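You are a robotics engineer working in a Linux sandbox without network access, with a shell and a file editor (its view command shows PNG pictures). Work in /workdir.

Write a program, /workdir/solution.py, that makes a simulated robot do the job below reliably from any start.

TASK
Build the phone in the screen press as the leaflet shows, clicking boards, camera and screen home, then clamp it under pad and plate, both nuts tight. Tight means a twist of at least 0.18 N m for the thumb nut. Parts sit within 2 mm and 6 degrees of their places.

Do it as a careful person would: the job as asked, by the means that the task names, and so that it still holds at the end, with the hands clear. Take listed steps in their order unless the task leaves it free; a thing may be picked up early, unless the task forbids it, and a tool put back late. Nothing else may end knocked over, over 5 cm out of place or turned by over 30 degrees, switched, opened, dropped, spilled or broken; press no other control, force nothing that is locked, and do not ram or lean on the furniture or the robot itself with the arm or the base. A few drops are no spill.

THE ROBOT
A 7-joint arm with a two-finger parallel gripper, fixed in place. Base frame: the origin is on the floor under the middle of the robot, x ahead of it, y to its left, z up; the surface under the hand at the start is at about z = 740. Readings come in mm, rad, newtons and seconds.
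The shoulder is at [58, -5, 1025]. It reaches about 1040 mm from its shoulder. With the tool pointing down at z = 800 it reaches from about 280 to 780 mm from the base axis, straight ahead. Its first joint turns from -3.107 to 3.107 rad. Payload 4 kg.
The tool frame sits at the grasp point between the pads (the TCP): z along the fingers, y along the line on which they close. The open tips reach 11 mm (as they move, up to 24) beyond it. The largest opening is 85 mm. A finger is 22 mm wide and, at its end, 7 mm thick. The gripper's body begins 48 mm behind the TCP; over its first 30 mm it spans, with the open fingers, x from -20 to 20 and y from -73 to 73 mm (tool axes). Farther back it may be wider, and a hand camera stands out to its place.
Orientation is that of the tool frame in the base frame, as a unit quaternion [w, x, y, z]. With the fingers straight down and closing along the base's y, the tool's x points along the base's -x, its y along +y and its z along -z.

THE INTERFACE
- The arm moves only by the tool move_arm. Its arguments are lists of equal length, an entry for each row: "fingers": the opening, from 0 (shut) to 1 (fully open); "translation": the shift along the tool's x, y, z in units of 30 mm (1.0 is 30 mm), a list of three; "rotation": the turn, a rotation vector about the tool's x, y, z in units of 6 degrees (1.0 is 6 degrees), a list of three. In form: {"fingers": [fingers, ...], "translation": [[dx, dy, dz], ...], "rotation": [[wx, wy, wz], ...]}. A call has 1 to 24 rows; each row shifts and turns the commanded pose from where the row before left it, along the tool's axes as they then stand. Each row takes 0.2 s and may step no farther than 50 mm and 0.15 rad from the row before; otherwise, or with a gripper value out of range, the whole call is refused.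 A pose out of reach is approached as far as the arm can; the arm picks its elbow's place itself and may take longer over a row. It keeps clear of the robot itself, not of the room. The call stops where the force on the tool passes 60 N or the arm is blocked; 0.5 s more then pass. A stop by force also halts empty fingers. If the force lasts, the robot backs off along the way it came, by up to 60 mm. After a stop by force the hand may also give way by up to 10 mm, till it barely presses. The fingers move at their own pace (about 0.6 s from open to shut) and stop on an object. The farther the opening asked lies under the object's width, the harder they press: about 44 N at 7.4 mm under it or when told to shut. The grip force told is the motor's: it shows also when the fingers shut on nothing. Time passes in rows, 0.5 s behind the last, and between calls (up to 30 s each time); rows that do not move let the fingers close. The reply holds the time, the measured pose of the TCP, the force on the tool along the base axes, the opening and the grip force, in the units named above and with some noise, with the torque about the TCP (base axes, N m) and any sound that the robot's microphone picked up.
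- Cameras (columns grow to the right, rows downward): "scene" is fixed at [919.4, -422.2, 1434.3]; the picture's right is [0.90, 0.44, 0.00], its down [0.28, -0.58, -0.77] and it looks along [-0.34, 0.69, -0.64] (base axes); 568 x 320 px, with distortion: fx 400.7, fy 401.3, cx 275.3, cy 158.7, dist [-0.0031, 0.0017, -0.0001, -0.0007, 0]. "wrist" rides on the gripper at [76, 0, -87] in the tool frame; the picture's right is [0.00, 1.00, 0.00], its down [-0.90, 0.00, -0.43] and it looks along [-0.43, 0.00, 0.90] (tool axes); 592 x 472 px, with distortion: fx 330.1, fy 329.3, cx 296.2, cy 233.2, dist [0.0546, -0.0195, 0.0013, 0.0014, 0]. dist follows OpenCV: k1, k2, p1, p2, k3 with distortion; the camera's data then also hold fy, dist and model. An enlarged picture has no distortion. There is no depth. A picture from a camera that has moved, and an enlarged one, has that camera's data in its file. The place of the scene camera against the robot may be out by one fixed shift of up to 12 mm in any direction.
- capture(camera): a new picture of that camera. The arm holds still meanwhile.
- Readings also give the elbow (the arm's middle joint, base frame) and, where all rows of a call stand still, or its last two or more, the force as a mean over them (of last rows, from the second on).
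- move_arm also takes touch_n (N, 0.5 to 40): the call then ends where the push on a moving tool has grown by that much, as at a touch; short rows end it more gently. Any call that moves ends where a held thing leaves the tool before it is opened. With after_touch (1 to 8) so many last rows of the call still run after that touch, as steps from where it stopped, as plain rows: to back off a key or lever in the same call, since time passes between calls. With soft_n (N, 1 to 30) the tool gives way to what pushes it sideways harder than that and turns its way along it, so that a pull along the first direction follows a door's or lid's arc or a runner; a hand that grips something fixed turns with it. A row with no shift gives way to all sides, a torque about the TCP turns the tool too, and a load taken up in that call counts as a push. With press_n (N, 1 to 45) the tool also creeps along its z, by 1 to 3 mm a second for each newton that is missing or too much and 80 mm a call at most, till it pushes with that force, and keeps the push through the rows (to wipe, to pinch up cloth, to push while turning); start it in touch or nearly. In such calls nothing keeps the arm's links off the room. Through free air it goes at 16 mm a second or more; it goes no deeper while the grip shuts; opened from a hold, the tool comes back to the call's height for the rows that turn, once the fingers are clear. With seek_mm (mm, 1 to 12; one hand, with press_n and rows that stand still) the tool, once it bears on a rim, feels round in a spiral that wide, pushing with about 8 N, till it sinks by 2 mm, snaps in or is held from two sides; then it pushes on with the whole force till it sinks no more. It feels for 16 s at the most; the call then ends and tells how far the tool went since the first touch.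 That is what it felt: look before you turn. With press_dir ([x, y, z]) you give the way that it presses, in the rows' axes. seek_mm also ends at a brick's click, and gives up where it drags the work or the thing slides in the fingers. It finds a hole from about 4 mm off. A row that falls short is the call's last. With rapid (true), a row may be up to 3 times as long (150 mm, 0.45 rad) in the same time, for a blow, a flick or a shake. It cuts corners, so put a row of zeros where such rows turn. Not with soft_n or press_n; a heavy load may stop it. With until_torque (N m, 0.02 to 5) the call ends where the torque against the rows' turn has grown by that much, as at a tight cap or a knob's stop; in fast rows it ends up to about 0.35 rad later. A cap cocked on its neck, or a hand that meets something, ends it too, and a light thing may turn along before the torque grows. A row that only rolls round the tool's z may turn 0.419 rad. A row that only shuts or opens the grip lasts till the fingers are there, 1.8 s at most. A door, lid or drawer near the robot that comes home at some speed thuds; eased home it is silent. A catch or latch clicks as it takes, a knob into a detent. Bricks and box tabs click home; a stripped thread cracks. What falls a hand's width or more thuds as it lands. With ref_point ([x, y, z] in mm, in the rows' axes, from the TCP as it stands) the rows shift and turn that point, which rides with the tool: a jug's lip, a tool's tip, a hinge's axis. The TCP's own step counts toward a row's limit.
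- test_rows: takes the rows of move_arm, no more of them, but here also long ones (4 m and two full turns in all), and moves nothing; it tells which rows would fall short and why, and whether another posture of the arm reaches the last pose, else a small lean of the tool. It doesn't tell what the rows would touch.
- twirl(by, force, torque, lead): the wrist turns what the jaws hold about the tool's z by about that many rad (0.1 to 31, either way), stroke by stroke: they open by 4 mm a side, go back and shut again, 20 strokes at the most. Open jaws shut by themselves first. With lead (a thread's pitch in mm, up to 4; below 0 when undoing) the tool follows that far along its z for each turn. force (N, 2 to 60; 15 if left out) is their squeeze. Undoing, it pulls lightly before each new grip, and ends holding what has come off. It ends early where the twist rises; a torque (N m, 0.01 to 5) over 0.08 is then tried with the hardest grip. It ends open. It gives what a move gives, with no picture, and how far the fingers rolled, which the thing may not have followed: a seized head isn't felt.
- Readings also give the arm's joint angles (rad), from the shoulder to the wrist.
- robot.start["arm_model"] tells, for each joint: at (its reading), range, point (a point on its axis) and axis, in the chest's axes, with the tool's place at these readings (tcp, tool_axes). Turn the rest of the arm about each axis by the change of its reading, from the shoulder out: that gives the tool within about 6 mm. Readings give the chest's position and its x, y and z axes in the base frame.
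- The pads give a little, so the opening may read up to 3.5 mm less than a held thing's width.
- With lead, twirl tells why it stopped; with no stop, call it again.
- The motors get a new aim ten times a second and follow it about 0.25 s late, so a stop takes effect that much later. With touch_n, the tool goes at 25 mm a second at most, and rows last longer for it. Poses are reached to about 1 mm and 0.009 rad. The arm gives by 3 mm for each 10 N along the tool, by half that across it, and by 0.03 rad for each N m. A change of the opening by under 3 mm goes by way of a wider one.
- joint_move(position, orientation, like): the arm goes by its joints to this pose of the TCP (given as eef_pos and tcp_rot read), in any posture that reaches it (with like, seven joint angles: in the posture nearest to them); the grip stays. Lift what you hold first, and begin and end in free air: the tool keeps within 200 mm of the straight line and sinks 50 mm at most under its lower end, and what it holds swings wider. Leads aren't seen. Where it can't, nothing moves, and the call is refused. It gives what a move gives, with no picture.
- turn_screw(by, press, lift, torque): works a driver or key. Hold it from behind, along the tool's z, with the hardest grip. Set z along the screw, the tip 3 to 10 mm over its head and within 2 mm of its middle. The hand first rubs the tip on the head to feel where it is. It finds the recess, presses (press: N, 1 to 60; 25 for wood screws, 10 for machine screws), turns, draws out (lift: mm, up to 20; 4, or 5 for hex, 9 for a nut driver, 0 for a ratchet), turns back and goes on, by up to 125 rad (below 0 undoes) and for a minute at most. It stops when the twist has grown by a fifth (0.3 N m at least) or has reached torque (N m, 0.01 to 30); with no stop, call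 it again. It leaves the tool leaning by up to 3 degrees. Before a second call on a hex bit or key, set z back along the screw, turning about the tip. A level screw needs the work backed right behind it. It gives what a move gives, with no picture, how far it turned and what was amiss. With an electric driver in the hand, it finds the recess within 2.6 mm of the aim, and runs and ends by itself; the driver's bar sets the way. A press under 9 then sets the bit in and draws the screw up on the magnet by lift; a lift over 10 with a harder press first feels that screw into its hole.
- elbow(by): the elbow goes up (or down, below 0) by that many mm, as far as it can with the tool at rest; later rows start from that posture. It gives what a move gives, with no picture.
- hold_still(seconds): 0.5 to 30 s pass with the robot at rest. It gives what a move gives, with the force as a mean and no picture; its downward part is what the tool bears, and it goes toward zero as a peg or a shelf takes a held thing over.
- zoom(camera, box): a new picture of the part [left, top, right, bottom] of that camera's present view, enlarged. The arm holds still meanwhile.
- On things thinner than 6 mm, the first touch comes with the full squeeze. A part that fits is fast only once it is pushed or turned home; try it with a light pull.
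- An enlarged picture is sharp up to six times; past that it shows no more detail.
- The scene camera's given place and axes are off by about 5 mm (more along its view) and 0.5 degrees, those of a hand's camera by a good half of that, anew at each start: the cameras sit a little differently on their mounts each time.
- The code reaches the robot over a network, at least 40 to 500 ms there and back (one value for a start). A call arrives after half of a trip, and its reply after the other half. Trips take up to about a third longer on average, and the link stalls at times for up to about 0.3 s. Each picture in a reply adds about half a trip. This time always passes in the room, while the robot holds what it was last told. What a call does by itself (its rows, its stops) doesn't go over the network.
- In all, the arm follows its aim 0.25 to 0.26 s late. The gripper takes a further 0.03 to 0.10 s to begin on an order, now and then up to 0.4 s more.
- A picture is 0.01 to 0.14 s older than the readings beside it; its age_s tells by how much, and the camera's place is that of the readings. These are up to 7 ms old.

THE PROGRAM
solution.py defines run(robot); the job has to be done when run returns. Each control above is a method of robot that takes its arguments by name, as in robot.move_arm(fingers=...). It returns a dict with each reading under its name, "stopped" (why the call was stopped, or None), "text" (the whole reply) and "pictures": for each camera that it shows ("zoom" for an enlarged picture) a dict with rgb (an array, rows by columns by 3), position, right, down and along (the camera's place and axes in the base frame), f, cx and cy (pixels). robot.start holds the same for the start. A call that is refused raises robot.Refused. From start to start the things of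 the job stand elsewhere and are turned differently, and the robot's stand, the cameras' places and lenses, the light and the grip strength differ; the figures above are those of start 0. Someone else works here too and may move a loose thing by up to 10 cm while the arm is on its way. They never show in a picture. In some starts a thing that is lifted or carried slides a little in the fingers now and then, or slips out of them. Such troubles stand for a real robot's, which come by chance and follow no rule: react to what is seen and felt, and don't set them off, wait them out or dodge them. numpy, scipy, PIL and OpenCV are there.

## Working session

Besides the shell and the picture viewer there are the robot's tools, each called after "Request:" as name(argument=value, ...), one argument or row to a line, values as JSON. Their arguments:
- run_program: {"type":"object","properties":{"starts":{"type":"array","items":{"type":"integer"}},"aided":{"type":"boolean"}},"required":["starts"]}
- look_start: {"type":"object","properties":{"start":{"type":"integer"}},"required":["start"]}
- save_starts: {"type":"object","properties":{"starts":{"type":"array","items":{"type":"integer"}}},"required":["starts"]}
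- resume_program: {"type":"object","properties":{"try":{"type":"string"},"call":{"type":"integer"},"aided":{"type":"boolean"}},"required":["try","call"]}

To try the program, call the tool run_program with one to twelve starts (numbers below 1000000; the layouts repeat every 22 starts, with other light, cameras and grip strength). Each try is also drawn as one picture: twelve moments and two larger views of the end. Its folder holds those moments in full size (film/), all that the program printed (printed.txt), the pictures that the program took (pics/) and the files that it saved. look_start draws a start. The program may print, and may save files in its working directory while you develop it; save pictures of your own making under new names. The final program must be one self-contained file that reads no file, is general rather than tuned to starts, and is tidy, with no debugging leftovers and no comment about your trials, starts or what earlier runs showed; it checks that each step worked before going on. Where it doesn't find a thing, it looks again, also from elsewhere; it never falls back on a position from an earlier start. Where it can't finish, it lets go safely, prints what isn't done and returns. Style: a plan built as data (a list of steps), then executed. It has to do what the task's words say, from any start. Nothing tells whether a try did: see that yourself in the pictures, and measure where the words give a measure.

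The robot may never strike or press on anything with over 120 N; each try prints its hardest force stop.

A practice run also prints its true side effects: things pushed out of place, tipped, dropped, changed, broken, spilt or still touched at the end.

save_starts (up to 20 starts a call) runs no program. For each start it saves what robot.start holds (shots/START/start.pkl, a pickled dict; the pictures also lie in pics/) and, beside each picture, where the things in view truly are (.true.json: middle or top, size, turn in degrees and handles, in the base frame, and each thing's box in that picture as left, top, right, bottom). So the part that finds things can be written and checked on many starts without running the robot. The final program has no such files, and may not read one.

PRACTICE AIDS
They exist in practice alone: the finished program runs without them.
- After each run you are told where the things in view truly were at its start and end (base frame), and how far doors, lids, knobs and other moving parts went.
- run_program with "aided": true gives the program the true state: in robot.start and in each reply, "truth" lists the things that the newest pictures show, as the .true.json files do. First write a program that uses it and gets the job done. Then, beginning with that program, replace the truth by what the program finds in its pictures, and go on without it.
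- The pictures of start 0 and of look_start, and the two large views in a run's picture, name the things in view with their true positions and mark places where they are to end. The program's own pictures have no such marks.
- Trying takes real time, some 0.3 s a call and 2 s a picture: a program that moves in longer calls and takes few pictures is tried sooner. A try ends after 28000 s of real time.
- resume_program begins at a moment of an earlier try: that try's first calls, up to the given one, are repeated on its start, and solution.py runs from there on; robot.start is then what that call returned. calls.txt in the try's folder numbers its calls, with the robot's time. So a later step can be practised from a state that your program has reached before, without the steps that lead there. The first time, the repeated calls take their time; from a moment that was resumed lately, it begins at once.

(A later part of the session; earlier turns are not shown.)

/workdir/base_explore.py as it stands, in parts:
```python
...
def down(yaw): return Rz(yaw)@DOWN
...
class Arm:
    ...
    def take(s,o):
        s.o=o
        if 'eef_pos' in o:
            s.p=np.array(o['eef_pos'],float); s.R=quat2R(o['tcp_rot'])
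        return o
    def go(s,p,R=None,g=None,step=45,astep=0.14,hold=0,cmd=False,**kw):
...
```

```bash
cd /workdir; python3 - <<'EOF'
import pickle, numpy as np
from PIL import Image
L=pickle.load(open('runs/005_start0/log.pkl','rb'))
for i,o in enumerate(L):
    k=list(o['pictures'])[0];P=o['pictures'][k]
    print(i,k,P['f'],P['position'],end=' | ')
def m(ids,name,cols=3):
    im=Image.new('RGB',(592*cols,472*((len(ids)+cols-1)//cols)))
    for j,i in enumerate(ids):
        P=list(L[i]['pictures'].values())[0]; im.paste(Image.fromarray(P['rgb']),((j%cols)*592,(j//cols)*472))
    im.save(name)
m([2,4,11,12,17,18],'v/a.png')
EOF
```

```text
0 wrist 330.1 [ 553.7  203.2 1036.4] | 1 wrist 330.1 [ 647.2  273.7 1025.8] | 2 zoom 470.6 [ 647.2  273.8 1025.9] | 3 wrist 330.1 [555.6 361.5 991.3] | 4 zoom 470.6 [555.7 361.5 991.4] | 5 wrist 330.1 [738.  361.8 992.5] | 6 zoom 471.6 [738.  361.8 992.7] | 7 wrist 330.1 [738.2 181.5 990.5] | 8 zoom 470.6 [738.2 181.5 990.5] | 9 wrist 330.1 [539.2 454.9 949.8] | 10 zoom 667.1 [539.2 454.9 949.6] | 11 zoom 1332.6 [539.2 454.9 949.7] | 12 zoom 1330.2 [539.2 454.9 949.7] | 13 wrist 330.1 [466.7 521.2 923.2] | 14 zoom 667.1 [466.7 521.2 923.2] | 15 wrist 330.1 [606.8 522.4 923.7] | 16 zoom 667.1 [606.8 522.4 923.7] | 17 zoom 1333.4 [606.8 522.4 923.6] | 18 zoom 1330.2 [606.8 522.4 923.6] | 19 wrist 330.1 [606.  383.  924.4] | 20 zoom 667.1 [606.  383.  924.3] | 21 wrist 330.1 [477.5 391.  954.3] | 22 zoom 666.9 [477.5 391.  954.2] | 23 zoom 1333.1 [477.5 391.  954.3] | 24 zoom 1332.6 [477.5 391.  954.3] | 25 wrist 330.1 [403.2 459.4 928.5] | 26 zoom 667.1 [403.2 459.4 928.5] | 27 wrist 330.1 [545.9 458.8 928.9] | 28 zoom 666.9 [545.9 458.8 928.8] | 29 zoom 1333.1 [545.9 458.8 928.8] | 30 zoom 1332.6 [545.9 458.8 928.8] | 31 wrist 330.1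 [545.2 320.  928.7] | 32 zoom 667.1 [545.2 320.  928.7] | 33 wrist 330.1 [691.4  59.7 955.1] | 34 zoom 666.9 [691.4  59.7 955.3] | 35 zoom 2019.3 [691.4  59.7 955.2] | 36 zoom 1988.8 [691.4  59.7 955.2] | 37 zoom 2006.8 [691.4  59.7 955.2] | 38 zoom 1992.8 [691.4  59.7 955.2] | 39 zoom 1977.6 [691.4  59.7 955.2] | 40 wrist 330.1 [619.  127.7 929.1] | 41 zoom 667.1 [619.  127.7 929.2] | 42 wrist 330.1 [760.6 127.7 930. ] | 43 zoom 666.9 [760.6 127.7 930.1] | 44 zoom 2000.2 [760.6 127.7 930. ] | 45 zoom 1977.6 [760.6 127.7 930. ] | 46 zoom 1990.8 [760.6 127.7 930. ] | 47 zoom 1992.8 [760.6 127.7 930. ] | 48 zoom 1977.6 [760.6 127.7 930. ] | 49 wrist 330.1 [758.9 -12.4 930.1] | 50 zoom 666.9 [758.9 -12.4 930.1] | 51 zoom 1323.7 [673.8 373.9 934.6] | 52 zoom 1324.4 [609.2 434.6 909.6] | 53 zoom 1323.7 [694.9 -50.9 932.4] | 54 zoom 1324.4 [630.1   9.1 907.7] | 55 wrist 330.1 [ 556.8  181.1 1015.3] | 56 wrist 330.1 [463.7 271.1 982.9] | 
```

View /workdir/v/a.png

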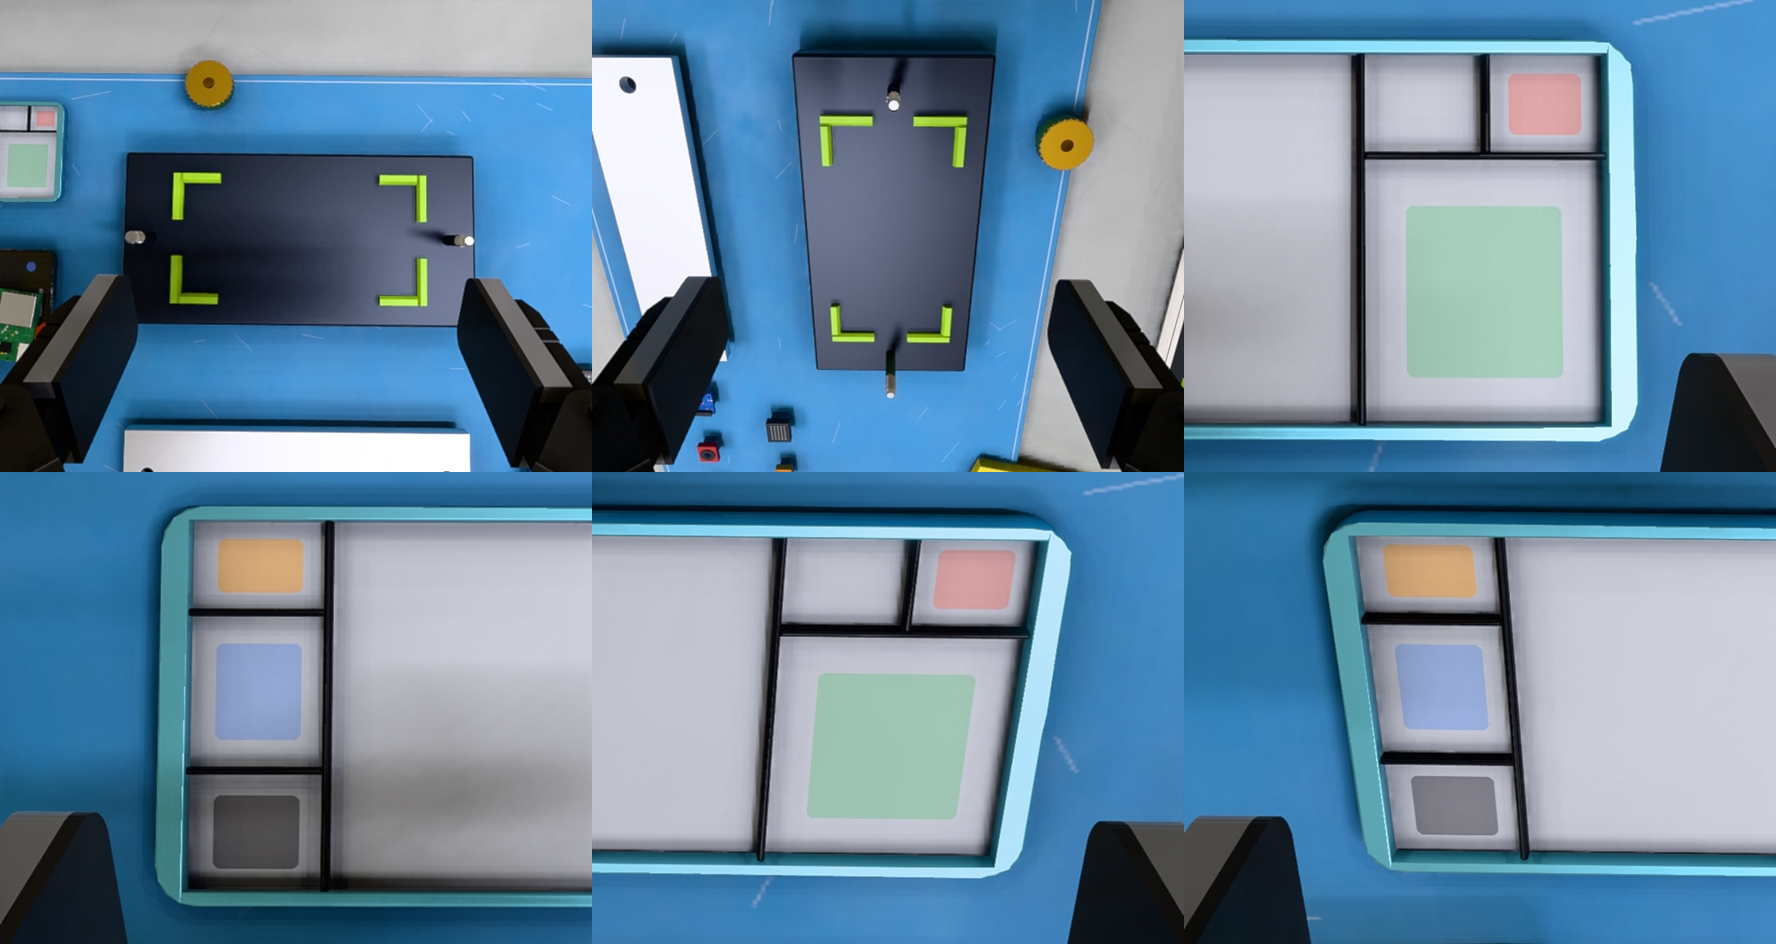

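```bash
cd /workdir; cat > offl.py <<'EOF'
import pickle, numpy as np, cv2
from scipy.spatial.transform import Rotation as Rot
from scipy.optimize import least_squares
np.set_printoptions(precision=3,suppress=True,linewidth=170)
class View:
    def __init__(s,P,corr=np.zeros(6)):
        s.P=P; s.rgb=P['rgb']; s.K=np.array([[P['f'],0,P['cx']],[0,P.get('fy',P['f']),P['cy']],[0,0,1.]]); s.d=np.array(P.get('dist',np.zeros(5)),float)
        R=np.array([P['right'],P['down'],P['along']]).T; u,_,vt=np.linalg.svd(R); s.R0=u@vt; s.c0=np.array(P['position'],float); s.set(corr)
    def set(s,corr):
        s.R=s.R0@Rot.from_rotvec(corr[3:6]).as_matrix(); s.c=s.c0+s.R0@corr[:3]
    def proj(s,X):
        q=(np.asarray(X,float)-s.c)@s.R; x=q[...,0]/q[...,2];y=q[...,1]/q[...,2]; r2=x*x+y*y; k1,k2,p1,p2,k3=s.d
        f=1+r2*(k1+r2*(k2+r2*k3)); xd=x*f+2*p1*x*y+p2*(r2+2*x*x); yd=y*f+p1*(r2+2*y*y)+2*p2*x*y
        return np.stack([s.K[0,0]*xd+s.K[0,2],s.K[1,1]*yd+s.K[1,2]],-1)
    def norm(s,uv):
        n=cv2.undistortPoints(np.asarray(uv,float).reshape(-1,1,2),s.K,s.d).reshape(-1,2); return np.c_[n,np.ones(len(n))]
    def rays(s,uv):
        d=s.norm(uv)@s.R.T; return d/np.linalg.norm(d,axis=1)[:,None]
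    def ortho(s,c,yaw,w,h,k,R=None):
        R=Rot.from_euler('z',yaw,degrees=True).as_matrix() if R is None else R
        x=(np.arange(int(w*k))+.5)/k-w/2; y=h/2-(np.arange(int(h*k))+.5)/k
        X=np.array(c)+x[None,:,None]*R[:,0]+y[:,None,None]*R[:,1]
        uv=s.proj(X).astype(np.float32)
        return cv2.remap(s.rgb,uv[...,0],uv[...,1],cv2.INTER_CUBIC)
def grid(im,w,h,k,step=5):
    im=im.copy()
    for x in np.arange(-(w//2//step)*step,w/2,step):
        u=int(round((x+w/2)*k-.5)); cv2.line(im,(u,0),(u,8),(255,255,0),1)
        for y in np.arange(-(h//2//step)*step,h/2,step):
            v=int(round((h/2-y)*k-.5)); im[v:v+1,max(u-1,0):u+2]=(255,0,255); im[max(v-1,0):v+2,u:u+1]=(255,0,255)
        if x%(2*step)==0: cv2.putText(im,str(int(x)),(u-8,20),0,.4,(255,255,0))
    for y in np.arange(-(h//2//step)*step,h/2,step):
        v=int(round((h/2-y)*k-.5)); cv2.line(im,(0,v),(8,v),(255,255,0),1)
        if y%(2*step)==0: cv2.putText(im,str(int(y)),(10,v+4),0,.4,(255,255,0))
    return im
def save(n,im): cv2.imwrite(n,im[...,::-1])
EOF
cat > cal0.py <<'EOF'
from offl import *
L=pickle.load(open('runs/005_start0/log.pkl','rb'))
V=[View(list(o['pictures'].values())[0]) for o in L]
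sift=cv2.SIFT_create(contrastThreshold=0.01,enable_precise_upscale=True)
F=[sift.detectAndCompute(cv2.cvtColor(v.rgb,cv2.COLOR_RGB2GRAY),None) for v in V]
bf=cv2.BFMatcher(); pairs=[]
def resid(a,b,na,nb):
    da=na@a.R.T;db=nb@b.R.T; n=np.cross(da,db); n/=np.linalg.norm(n,axis=1)[:,None]
    return n@(b.c-a.c)
def tri(a,b,na,nb):
    da=na@a.R.T;db=nb@b.R.T; n=np.cross(da,db); t=np.einsum('ij,ij->i',np.cross(b.c-a.c,db),n)/(n*n).sum(1); return a.c+da*t[:,None]
for i in range(len(V)):
    for j in range(i):
        if np.linalg.norm(V[i].c-V[j].c)<60 or F[i][1] is None or F[j][1] is None: continue
        m=[a for a,b in bf.knnMatch(F[i][1],F[j][1],k=2) if a.distance<.7*b.distance]
        if len(m)<3: continue
        na=V[i].norm([F[i][0][a.queryIdx].pt for a in m]); nb=V[j].norm([F[j][0][a.trainIdx].pt for a in m])
        X=tri(V[i],V[j],na,nb); ok=(abs(resid(V[i],V[j],na,nb))<10)&(X[:,2]>725)&(X[:,2]<785)
        if ok.sum()>2: pairs.append((i,j,na[ok],nb[ok]))
print(len(pairs),sum(len(p[2]) for p in pairs))
def f(x):
    for v in V: v.set(x)
    return np.concatenate([resid(V[i],V[j],a,b)*min(V[i].K[0,0],V[j].K[0,0])/600 for i,j,a,b in pairs])
x=np.zeros(6)
for sc in (2,.5,.15):
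    r=least_squares(f,x,loss='cauchy',f_scale=sc,x_scale=[1,1,1,.005,.005,.005]); x=r.x; print(x[:3],np.degrees(x[3:]),np.median(abs(r.fun)))
print(np.sqrt(np.diag(np.linalg.inv(r.jac.T@r.jac)))*.15)
np.save('corr0.npy',x); f(x)
X=np.concatenate([tri(V[i],V[j],a,b)[abs(resid(V[i],V[j],a,b))<.3] for i,j,a,b in pairs])
h,e=np.histogram(X[:,2],np.arange(738,770,.5)); print([(float(a),int(b)) for a,b in zip(e,h) if b>5])
EOF
python3 cal0.py
```

```text
378 6009
[-0.135  0.909 -1.338] [-0.05  -0.127 -0.45 ] 0.16902461969747878
[-0.142  0.933 -1.406] [-0.054 -0.127 -0.451] 0.1695655462036446
[-0.148  0.946 -1.418] [-0.052 -0.125 -0.448] 0.16904315798563227
[0.028 0.037 0.033 0.    0.    0.   ]
[(744.5, 8), (745.5, 75), (746.0, 52), (746.5, 15), (747.0, 16), (747.5, 66), (748.0, 79), (748.5, 71), (749.0, 31), (749.5, 31), (750.0, 26), (750.5, 23), (751.0, 22), (752.0, 7), (753.5, 6), (754.0, 9), (754.5, 17), (755.0, 80), (755.5, 30), (756.0, 21), (756.5, 9), (757.0, 16), (757.5, 83), (758.0, 51), (758.5, 86), (759.0, 50), (759.5, 78), (760.0, 362), (760.5, 1518), (761.0, 452), (761.5, 57), (762.0, 31), (762.5, 6), (763.5, 6), (767.0, 8), (767.5, 6), (768.0, 7), (768.5, 21), (769.0, 30)]
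```

```bash
cd /workdir; cat > o1.py <<'EOF'
from offl import *
L=pickle.load(open('runs/005_start0/log.pkl','rb')); x=np.load('corr0.npy')
V=[View(list(o['pictures'].values())[0],x) for o in L]
C=[537.4,452.5]
a=V[11].ortho(C+[747.5],-45,140,70,10); b=V[12].ortho(C+[747.5],-45,140,70,10); a[:,:700]=b[:,:700]
a2=V[17].ortho(C+[747.5],-45,140,70,10); b=V[18].ortho(C+[747.5],-45,140,70,10); a2[:,:700]=b[:,:700]
save('v/a.png',np.vstack([grid(a,140,70,10),grid(a2,140,70,10)]))
def m(ids,name,cols=3):
    ims=[V[i].rgb for i in ids]; save(name,np.vstack([np.hstack(ims[i:i+cols]) for i in range(0,len(ims),cols)]))
ims=[V[i].rgb[76:396,126:466] for i in (35,36,37,38,39,44,45,46,47,48)]
ims2=[V[i].rgb[56:416,126:466] for i in (23,51,52,53,54)]
save('v/b.png',np.vstack([np.hstack(ims[:5]),np.hstack(ims[5:]),np.hstack(ims2)]))
EOF
python3 o1.py
```

```text
(no output)
```

View /workdir/v/a.png

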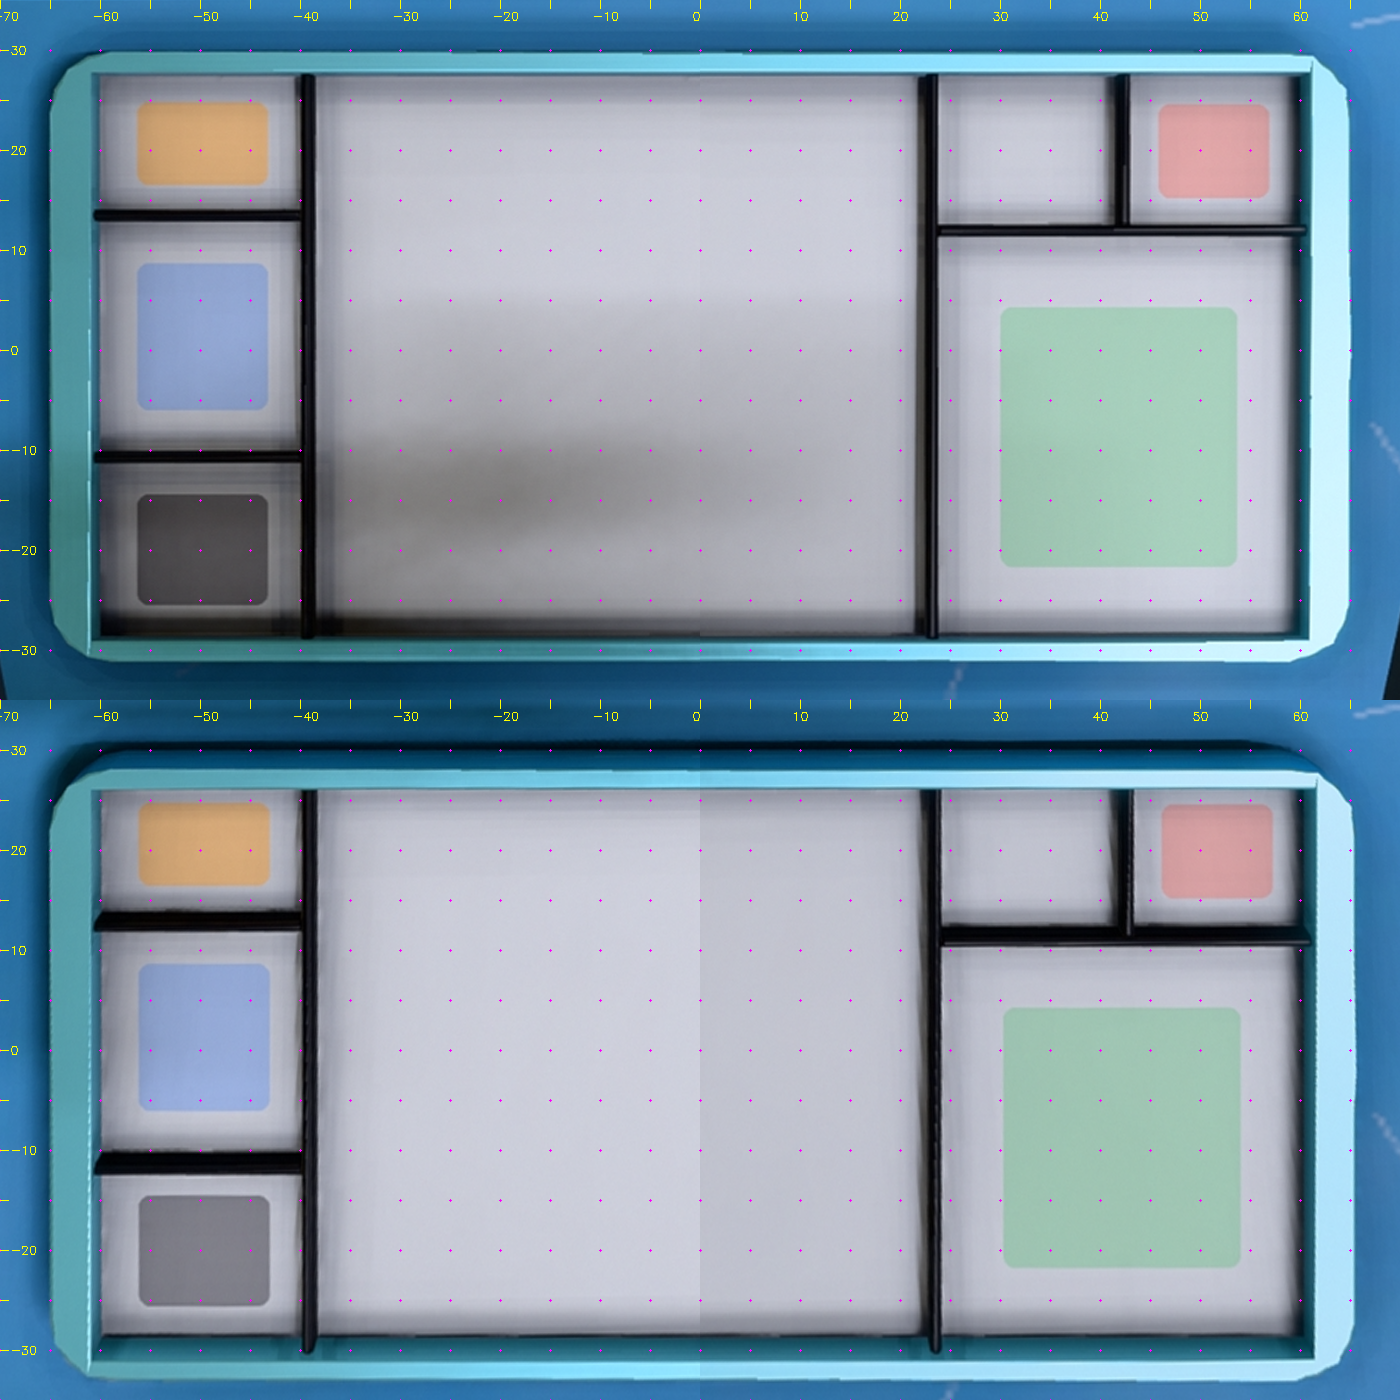

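View /workdir/v/b.png

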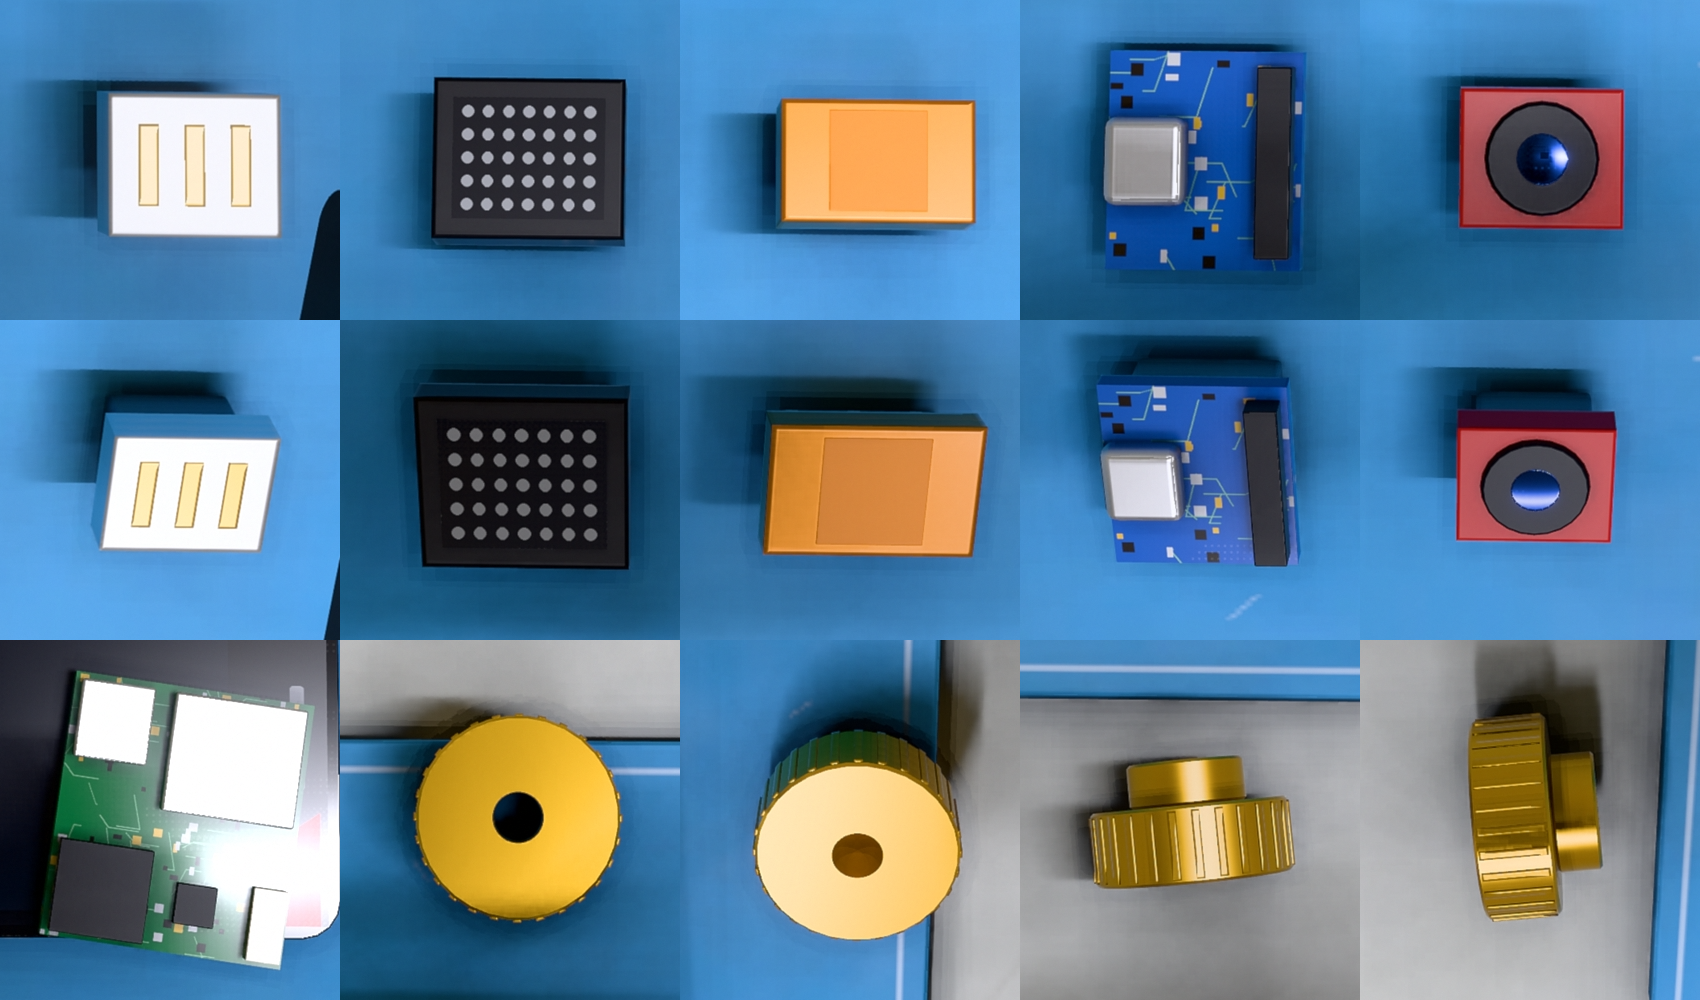

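```bash
cd /workdir; cat base_explore.py > solution.py; cat >> solution.py <<'EOF'
def run(robot):
    a=Arm(robot); log=[]
    a.go([560,300,900],down(-45))
    def rows(ds,**kw):
        p0=a.p.copy();R0=a.R.copy()
        o=a.take(robot.move_arm(fingers=[a.g]*len(ds),translation=[(a.R.T@np.array(d,float)/30).tolist() for d in ds],rotation=[[0,0,0]]*len(ds),**kw))
        d=np.sum(ds,axis=0)
        print('d',d,len(ds),kw,'miss',a.p-p0-d,'cum',a.p-tot[0]-d,'rot',np.degrees(Rot.from_matrix(a.R@down(-45).T).as_rotvec()),o['time']); tot[0]=tot[0]+d
    tot=[np.array([560,300,900.])]
    for s in (0.1,0.2,0.4,0.8,1.5,3):
        for k in range(3): rows([[s,0,0]])
        for k in range(2): rows([[-s,0,0]])
    for k in range(4): rows([[0,0,-2]])
    for k in range(4): rows([[0,0,-.25]]*8)
    for k in range(4): rows([[0,0,-2]],touch_n=3)
    for k in range(3): rows([[0,0,-10]])
    for k in range(3): rows([[0,0,0]]*3)
    for k in range(6): rows([[0.04,0,0]]*10)
    for g in (1,.8,.7,.6,.5,.4,.3,.2,.1,0):
        a.go([590,130-40,790],down(-45),g=g,hold=3)
        o=a.go([590,130-40,745],touch_n=3,step=2)
        z=a.p[2]; f=o['contact_force']
        o=a.take(robot.hold_still(seconds=0.5))
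        print('TOUCH',g,o['finger_gap'],z,a.p[2],f,o['contact_force'],o['wrist_torque'])
        if g==1: print(o['text'])
EOF
sed -i 's/\[590,130-40,790\]/[720,190,790]/; s/\[590,130-40,745\]/[720,190,745]/' solution.py; sed -i 's/\[720,190,/[690,150,/g; s/down(-45),g=g/down(-45),g=g/' solution.py; grep -n "690,150" solution.py
```

```text
64:        a.go([690,150,790],down(-45),g=g,hold=3)
65:        o=a.go([690,150,745],touch_n=3,step=2)
```

Request:
run_program(
  starts=[0],
  aided=true,
)

```text
start 0: the program ran to its end; ended at 136 s after 85 calls; force stops 0; side effects: ph press is still touched; picture: runs/006_start0/film.png
truly, at the start (base frame, mm): phone housing middle [537.0, 453.0, 749.0], turned -45.0 degrees; card reader middle [721.0, 7.0, 756.0], turned -45.0 degrees; loudspeaker middle [707.0, 99.0, 756.0], turned -45.0 degrees; vibration motor middle [742.0, 64.0, 756.0], turned -45.0 degrees; phone battery middle [438.0, 437.0, 758.0], turned 47.0 degrees; foam pad middle [902.0, 181.0, 749.0], turned 26.0 degrees; pressure plate middle [555.0, 180.0, 757.0], turned -45.0 degrees; main board middle [494.0, 354.0, 758.0], turned 127.0 degrees; charging board middle [651.0, 78.0, 756.0], turned -45.0 degrees; selfie camera middle [686.0, 42.0, 756.0], turned -45.0 degrees; new screen middle [475.0, 390.0, 753.0], turned -45.0 degrees; thumb nut middle [693.0, -53.0, 752.0], turned 141.0 degrees; thumb nut middle [672.0, 373.0, 754.0], turned -174.0 degrees; blue job board middle [619.0, 244.0, 746.0], turned -45.0 degrees; screen press middle [647.0, 272.0, 773.0], turned -45.0 degrees
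truly, at the end (base frame, mm): phone housing middle [538.0, 452.0, 749.0], turned -45.0 degrees; card reader middle [723.0, 6.0, 756.0], turned -45.0 degrees; loudspeaker middle [708.0, 98.0, 756.0], turned -45.0 degrees; vibration motor middle [744.0, 62.0, 756.0], turned -45.0 degrees; phone battery middle [439.0, 436.0, 758.0], turned 47.0 degrees; foam pad middle [904.0, 180.0, 749.0], turned 26.0 degrees; pressure plate middle [556.0, 179.0, 757.0], turned -45.0 degrees; main board middle [495.0, 353.0, 758.0], turned 127.0 degrees; charging board middle [652.0, 77.0, 756.0], turned -45.0 degrees; selfie camera middle [687.0, 41.0, 756.0], turned -45.0 degrees; new screen middle [476.0, 390.0, 753.0], turned -45.0 degrees; thumb nut middle [693.0, -53.0, 752.0], turned 141.0 degrees; thumb nut middle [673.0, 372.0, 754.0], turned -174.0 degrees; screen press middle [676.0, 247.0, 773.0], turned -45.0 degrees; blue job board middle [620.0, 243.0, 746.0], turned -45.0 degrees; screen leaflet middle [801.0, 499.0, 873.0], turned -42.0 degrees
 F [-1.0, -0.7, 3.7] gap 34.6 []
go [690. 150. 745.] err [-0.2  0.5 47.6] [ 0.09  0.21 -0.03] stopped in row 3: the force on the tool changed by as much as was asked; the commanded pose now lies on the row's line, as far along as the tool got 113.8 q [ 0.02  1.11 -0.56  0.95  0.54  1.2   1.85] F [-0.9, -0.4, 0.7] gap 33.8 []
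TOUCH 0.4 33.8 792.6 792.6 [-0.9, -0.4, 0.7] [0.1, -0.2, 0.4] [0.01, -0.04, 0.01]
go [690. 150. 790.] err [-0.5 -0.8 -0.3] [-0.41 -0.08 -0.03] None 116.9 q [ 0.02  1.11 -0.56  0.96  0.55  1.19  1.84] F [0.1, -0.2, 0.3] gap 25.3 []
go [690. 150. 745.] err [-0.6 -0.7 44.8] [-0.41 -0.08 -0.03] stopped in row 3: the force on the tool changed by as much as was asked; the commanded pose now lies on the row's line, as far along as the tool got 118.4 q [ 0.02  1.11 -0.56  0.96  0.55  1.19  1.84] F [-0.4, -0.3, 1.0] gap 25.3 []
TOUCH 0.3 25.3 789.8 789.8 [-0.4, -0.3, 1.0] [-0.6, -0.7, 1.2] [0.02, 0.0, -0.01]
go [690. 150. 790.] err [0.6 0.6 0.3] [ 0.09  0.21 -0.03] None 121.7 q [ 0.02  1.12 -0.56  0.95  0.54  1.2   1.85] F [0.1, 1.1, 0.1] gap 17.0 []
go [690. 150. 745.] err [ 1.   0.6 45.3] [ 0.04  0.11 -0.03] stopped in row 2: the force on the tool changed by as much as was asked; the commanded pose now lies on the row's line, as far along as the tool got 123.2 q [ 0.02  1.12 -0.56  0.95  0.54  1.2   1.85] F [-0.7, 0.3, 0.3] gap 17.0 []
TOUCH 0.2 17.0 790.3 790.3 [-0.7, 0.3, 0.3] [-0.2, -0.5, 0.0] [-0.01, -0.01, 0.01]
go [690. 150. 790.] err [-0.8  0.1  0.1] [ 0.04  0.11 -0.03] None 126.5 q [ 0.02  1.11 -0.56  0.96  0.54  1.19  1.85] F [0.9, -0.3, -0.5] gap 8.3 []
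go [690. 150. 745.] err [-0.7  0.1 39.7] [ 0.09  0.21 -0.03] stopped in row 5: the force on the tool changed by as much as was asked; the commanded pose now lies on the row's line, as far along as the tool got 128.5 q [ 0.02  1.12 -0.56  0.96  0.54  1.18  1.85] F [-0.5, -0.5, 1.3] gap 8.3 []
TOUCH 0.1 8.3 784.7 784.7 [-0.5, -0.5, 1.3] [-0.4, -0.4, -0.5] [0.01, 0.02, 0.01]
go [690. 150. 790.] err [ 0.4 -0.2  0.1] [ 0.09  0.21 -0.03] None 131.8 q [ 0.02  1.12 -0.56  0.95  0.54  1.2   1.85] F [-0.9, -0.8, -0.3] gap 0.3 []
go [690. 150. 745.] err [-0.8 -1.1 35.3] [-0.09 -0.21  0.44] stopped in row 6: the force on the tool changed by as much as was asked; the commanded pose now lies on the row's line, as far along as the tool got 134.0 q [ 0.02  1.12 -0.56  0.97  0.55  1.17  1.85] F [-0.5, -1.0, 0.0] gap 0.3 []
TOUCH 0 0.3 780.3 780.8 [-0.5, -1.0, 0.0] [-1.8, -1.6, 0.5] [0.0, 0.01, 0.01]
```

```bash
cd /workdir; grep -v "^go" runs/006_start0/printed.txt | cut -c1-150
```

```text
d [0.1 0.  0. ] 1 {} miss [-0.1  0.1  0.1] cum [ 0.   0.2 -0.3] rot [ 0.11 -0.04 -0.03] 4.7
d [0.1 0.  0. ] 1 {} miss [-0.1  0.   0. ] cum [-0.1  0.2 -0.3] rot [ 0.21 -0.09 -0.03] 5.8
d [0.1 0.  0. ] 1 {} miss [-0.1  0.   0. ] cum [-0.2  0.2 -0.3] rot [ 0.21 -0.09 -0.03] 6.9
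d [-0.1  0.   0. ] 1 {} miss [0.1 0.1 0. ] cum [-0.1  0.3 -0.3] rot [ 0.21 -0.09 -0.03] 8.1
d [-0.1  0.   0. ] 1 {} miss [0.1 0.  0. ] cum [-0.   0.3 -0.3] rot [ 0.21 -0.09 -0.03] 9.3
d [0.2 0.  0. ] 1 {} miss [-0.2 -0.1  0. ] cum [-0.2  0.2 -0.3] rot [ 0.21 -0.09 -0.03] 10.5
d [0.2 0.  0. ] 1 {} miss [-0.2  0.1  0. ] cum [-0.4  0.3 -0.3] rot [ 0.21 -0.09 -0.03] 11.6
d [0.2 0.  0. ] 1 {} miss [-0.2 -0.1  0. ] cum [-0.6  0.2 -0.3] rot [ 0.21 -0.09 -0.03] 12.8
d [-0.2  0.   0. ] 1 {} miss [ 0.1 -0.1  0.9] cum [-0.5  0.1  0.6] rot [ 0.21 -0.09 -0.03] 14.1
d [-0.2  0.   0. ] 1 {} miss [0.2 0.  0. ] cum [-0.3  0.1  0.6] rot [ 0.21 -0.09 -0.03] 15.3
d [0.4 0.  0. ] 1 {} miss [-0.4  0.   0. ] cum [-0.7  0.1  0.6] rot [ 0.11 -0.04 -0.03] 16.5
d [0.4 0.  0. ] 1 {} miss [0.5 0.6 0.3] cum [-0.2  0.7  0.9] rot [ 0.21 -0.09 -0.03] 17.6
d [0.4 0.  0. ] 1 {} miss [ 0.1 -1.1 -0.4] cum [-0.1 -0.4  0.5] rot [ 0.21 -0.09 -0.03] 18.8
d [-0.4  0.   0. ] 1 {} miss [0.4 0.2 0. ] cum [ 0.3 -0.2  0.5] rot [ 0.21 -0.09 -0.03] 20.1
d [-0.4  0.   0. ] 1 {} miss [-0.2  0.9 -0.9] cum [ 0.1  0.7 -0.4] rot [ 0.11 -0.04 -0.03] 21.3
d [0.8 0.  0. ] 1 {} miss [-0.1 -1.  -0.2] cum [-0.  -0.3 -0.6] rot [ 0.21 -0.09 -0.03] 22.5
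d [0.8 0.  0. ] 1 {} miss [-0.4  0.5  0. ] cum [-0.4  0.2 -0.6] rot [ 0.11 -0.04 -0.03] 23.7
d [0.8 0.  0. ] 1 {} miss [0.  0.3 0.5] cum [-0.4  0.5 -0.1] rot [ 0.21 -0.09 -0.03] 25.0
d [-0.8  0.   0. ] 1 {} miss [-0.1 -0.4 -0.1] cum [-0.5  0.1 -0.2] rot [ 0.21 -0.09 -0.03] 26.2
d [-0.8  0.   0. ] 1 {} miss [ 0.1 -0.7 -0.1] cum [-0.4 -0.6 -0.3] rot [ 0.11 -0.04 -0.03] 27.4
d [1.5 0.  0. ] 1 {} miss [-0.5  0.7  0.4] cum [-0.9  0.1  0.1] rot [ 0.21 -0.09 -0.03] 28.6
d [1.5 0.  0. ] 1 {} miss [ 0.6 -0.2  0.3] cum [-0.3 -0.1  0.4] rot [ 0.11 -0.04 -0.03] 29.7
d [1.5 0.  0. ] 1 {} miss [ 0.4 -0.1 -1.2] cum [ 0.1 -0.2 -0.8] rot [ 0.11 -0.04 -0.03] 30.9
d [-1.5  0.   0. ] 1 {} miss [0.1 0.5 0.2] cum [ 0.2  0.3 -0.6] rot [ 0.17 -0.19 -0.03] 32.0
d [-1.5  0.   0. ] 1 {} miss [-0.6 -0.1  0.2] cum [-0.4  0.2 -0.4] rot [ 0.21 -0.09 -0.03] 33.2
d [3 0 0] 1 {} miss [-0.3 -0.1  0.2] cum [-0.7  0.1 -0.2] rot [ 0.11 -0.04 -0.03] 34.3
d [3 0 0] 1 {} miss [0.3 0.1 0.2] cum [-0.4  0.2  0. ] rot [ 0.11 -0.04 -0.03] 35.5
d [3 0 0] 1 {} miss [ 0.4 -0.7 -0.3] cum [ 0.  -0.5 -0.3] rot [ 0.11 -0.04 -0.03] 36.6
d [-3  0  0] 1 {} miss [0.2 0.1 0.5] cum [ 0.2 -0.4  0.2] rot [ 0.17 -0.19 -0.03] 37.9
d [-3  0  0] 1 {} miss [-0.1  0.  -0.6] cum [ 0.1 -0.4 -0.4] rot [ 0.17 -0.19 -0.03] 39.1
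d [ 0  0 -2] 1 {} miss [ 0.3 -0.2  1.1] cum [ 0.4 -0.6  0.7] rot [ 0.11 -0.04 -0.03] 40.2
d [ 0  0 -2] 1 {} miss [-0.1  0.  -0.2] cum [ 0.3 -0.6  0.5] rot [ 0.17 -0.19 -0.03] 41.4
d [ 0  0 -2] 1 {} miss [ 0.   0.1 -0.3] cum [ 0.3 -0.5  0.2] rot [ 0.11 -0.04 -0.03] 42.6
d [ 0  0 -2] 1 {} miss [-0.1  0.2  0.1] cum [ 0.2 -0.3  0.3] rot [ 0.11 -0.04 -0.03] 43.8
d [ 0.  0. -2.] 8 {} miss [0.  0.  0.1] cum [ 0.2 -0.3  0.4] rot [ 0.11 -0.04 -0.03] 46.3
d [ 0.  0. -2.] 8 {} miss [-0.1 -0.1 -0.2] cum [ 0.1 -0.4  0.2] rot [ 0.11 -0.04 -0.03] 48.9
d [ 0.  0. -2.] 8 {} miss [0.1 0.2 1.1] cum [ 0.2 -0.2  1.3] rot [ 0.11 -0.04 -0.03] 51.6
d [ 0.  0. -2.] 8 {} miss [0.  0.  1.2] cum [ 0.2 -0.2  2.5] rot [ 0.11 -0.04 -0.03] 54.1
d [ 0  0 -2] 1 {'touch_n': 3} miss [-0.6 -0.2 -0.8] cum [-0.4 -0.4  1.7] rot [ 0.11 -0.04 -0.03] 55.3
d [ 0  0 -2] 1 {'touch_n': 3} miss [ 0.  -0.1 -0.4] cum [-0.4 -0.5  1.3] rot [ 0.11 -0.04 -0.03] 56.4
d [ 0  0 -2] 1 {'touch_n': 3} miss [-0.1 -0.1  0.2] cum [-0.5 -0.6  1.5] rot [ 0.11 -0.04 -0.03] 57.6
d [ 0  0 -2] 1 {'touch_n': 3} miss [0.2 0.1 0. ] cum [-0.3 -0.5  1.5] rot [ 0.11 -0.04 -0.03] 58.9
d [  0   0 -10] 1 {} miss [0.4 0.5 0.2] cum [0.1 0.  1.7] rot [ 0.21 -0.09 -0.03] 60.0
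d [  0   0 -10] 1 {} miss [-1.2 -0.2 -0.7] cum [-1.1 -0.2  1. ] rot [ 0.11 -0.04 -0.03] 61.2
d [  0   0 -10] 1 {} miss [0.7 0.2 0.3] cum [-0.4  0.   1.3] rot [ 0.06 -0.15  0.08] 62.4
d [0 0 0] 3 {} miss [ 0.1 -0.1  0.1] cum [-0.3 -0.1  1.4] rot [ 0.11 -0.04 -0.03] 64.1
d [0 0 0] 3 {} miss [0. 0. 0.] cum [-0.3 -0.1  1.4] rot [ 0.11 -0.04 -0.03] 65.7
d [0 0 0] 3 {} miss [0. 0. 0.] cum [-0.3 -0.1  1.4] rot [ 0.11 -0.04 -0.03] 67.3
d [0.4 0.  0. ] 10 {} miss [-0.4  0.   0. ] cum [-0.7 -0.1  1.4] rot [ 0.11 -0.04 -0.03] 70.2
d [0.4 0.  0. ] 10 {} miss [-0.4  0.   0. ] cum [-1.1 -0.1  1.4] rot [ 0.11 -0.04 -0.03] 73.2
d [0.4 0.  0. ] 10 {} miss [-0.4  0.   0. ] cum [-1.5 -0.1  1.4] rot [ 0.11 -0.04 -0.03] 76.2
d [0.4 0.  0. ] 10 {} miss [-0.4  0.   0. ] cum [-1.9 -0.1  1.4] rot [ 0.11 -0.04 -0.03] 79.1
d [0.4 0.  0. ] 10 {} miss [-0.4  0.   0. ] cum [-2.3 -0.1  1.4] rot [ 0.11 -0.04 -0.03] 82.0
d [0.4 0.  0. ] 10 {} miss [-0.4  0.   0. ] cum [-2.7 -0.1  1.4] rot [ 0.11 -0.04 -0.03] 84.9
TOUCH 1 85.6 789.4 789.3 [-0.6, -0.7, -0.5] [-0.2, -0.4, -0.6] [0.0, 0.01, 0.03]
time: 90.8
eef_pos: [690.1, 149.6, 789.3]
tcp_rot: [-0.001, 0.383, 0.924, -0.002]
contact_force: [-0.2, -0.4, -0.6]
mean force: [-0.43, -0.11, 0.24]
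wrist_torque: [0.0, 0.01, 0.03]
finger_gap: 85.6
finger_force: 0.2
joint angles: [0.023, 1.121, -0.565, 0.951, 0.546, 1.199, 1.847]
elbow: [438.1, 2.7, 1210.8]
chest position: [0.2, -0.0, 1024.8]
chest axes: [[1.0, 0.0, 0.0], [0.0, 1.0, 0.0], [0.0, 0.0, 1.0]]
TOUCH 0.8 67.9 786.4 786.4 [0.1, -0.3, 0.7] [0.2, -0.6, 0.5] [-0.02, 0.0, 0.02]
TOUCH 0.7 59.9 788.9 788.9 [0.1, -0.4, 0.4] [-0.1, -0.1, 1.3] [0.02, 0.03, 0.01]
TOUCH 0.6 51.5 790.6 790.7 [0.1, 0.4, 2.0] [0.0, -0.4, 0.1] [0.03, 0.01, 0.0]
TOUCH 0.5 42.2 791.9 791.9 [0.1, -0.7, 0.3] [-0.1, -0.5, 0.5] [0.04, 0.01, -0.08]
TOUCH 0.4 33.8 792.6 792.6 [-0.9, -0.4, 0.7] [0.1, -0.2, 0.4] [0.01, -0.04, 0.01]
TOUCH 0.3 25.3 789.8 789.8 [-0.4, -0.3, 1.0] [-0.6, -0.7, 1.2] [0.02, 0.0, -0.01]
TOUCH 0.2 17.0 790.3 790.3 [-0.7, 0.3, 0.3] [-0.2, -0.5, 0.0] [-0.01, -0.01, 0.01]
TOUCH 0.1 8.3 784.7 784.7 [-0.5, -0.5, 1.3] [-0.4, -0.4, -0.5] [0.01, 0.02, 0.01]
TOUCH 0 0.3 780.3 780.8 [-0.5, -1.0, 0.0] [-1.8, -1.6, 0.5] [0.0, 0.01, 0.01]
```

```bash
cd /workdir; ls runs/006_start0/film; python3 - <<'EOF'
from PIL import Image
im=Image.open('runs/006_start0/film.png'); im.crop((0,400,1280,1000)).save('v/b.png')
EOF
cat > o2.py <<'EOF'
from offl import *
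L=pickle.load(open('runs/005_start0/log.pkl','rb')); x=np.load('corr0.npy')
V=[View(list(o['pictures'].values())[0],x) for o in L]
C=[647.1,272.2]
a=[grid(V[i].ortho(C+[762],-45,210,110,7),210,110,7) for i in (2,6)]
save('v/a.png',np.vstack(a))
EOF
python3 o2.py
```

```text
00_0s.png
01_12s.png
02_24s.png
03_36s.png
04_49s.png
05_61s.png
06_73s.png
07_85s.png
08_96s.png
09_109s.png
10_122s.png
11_136s.png
```

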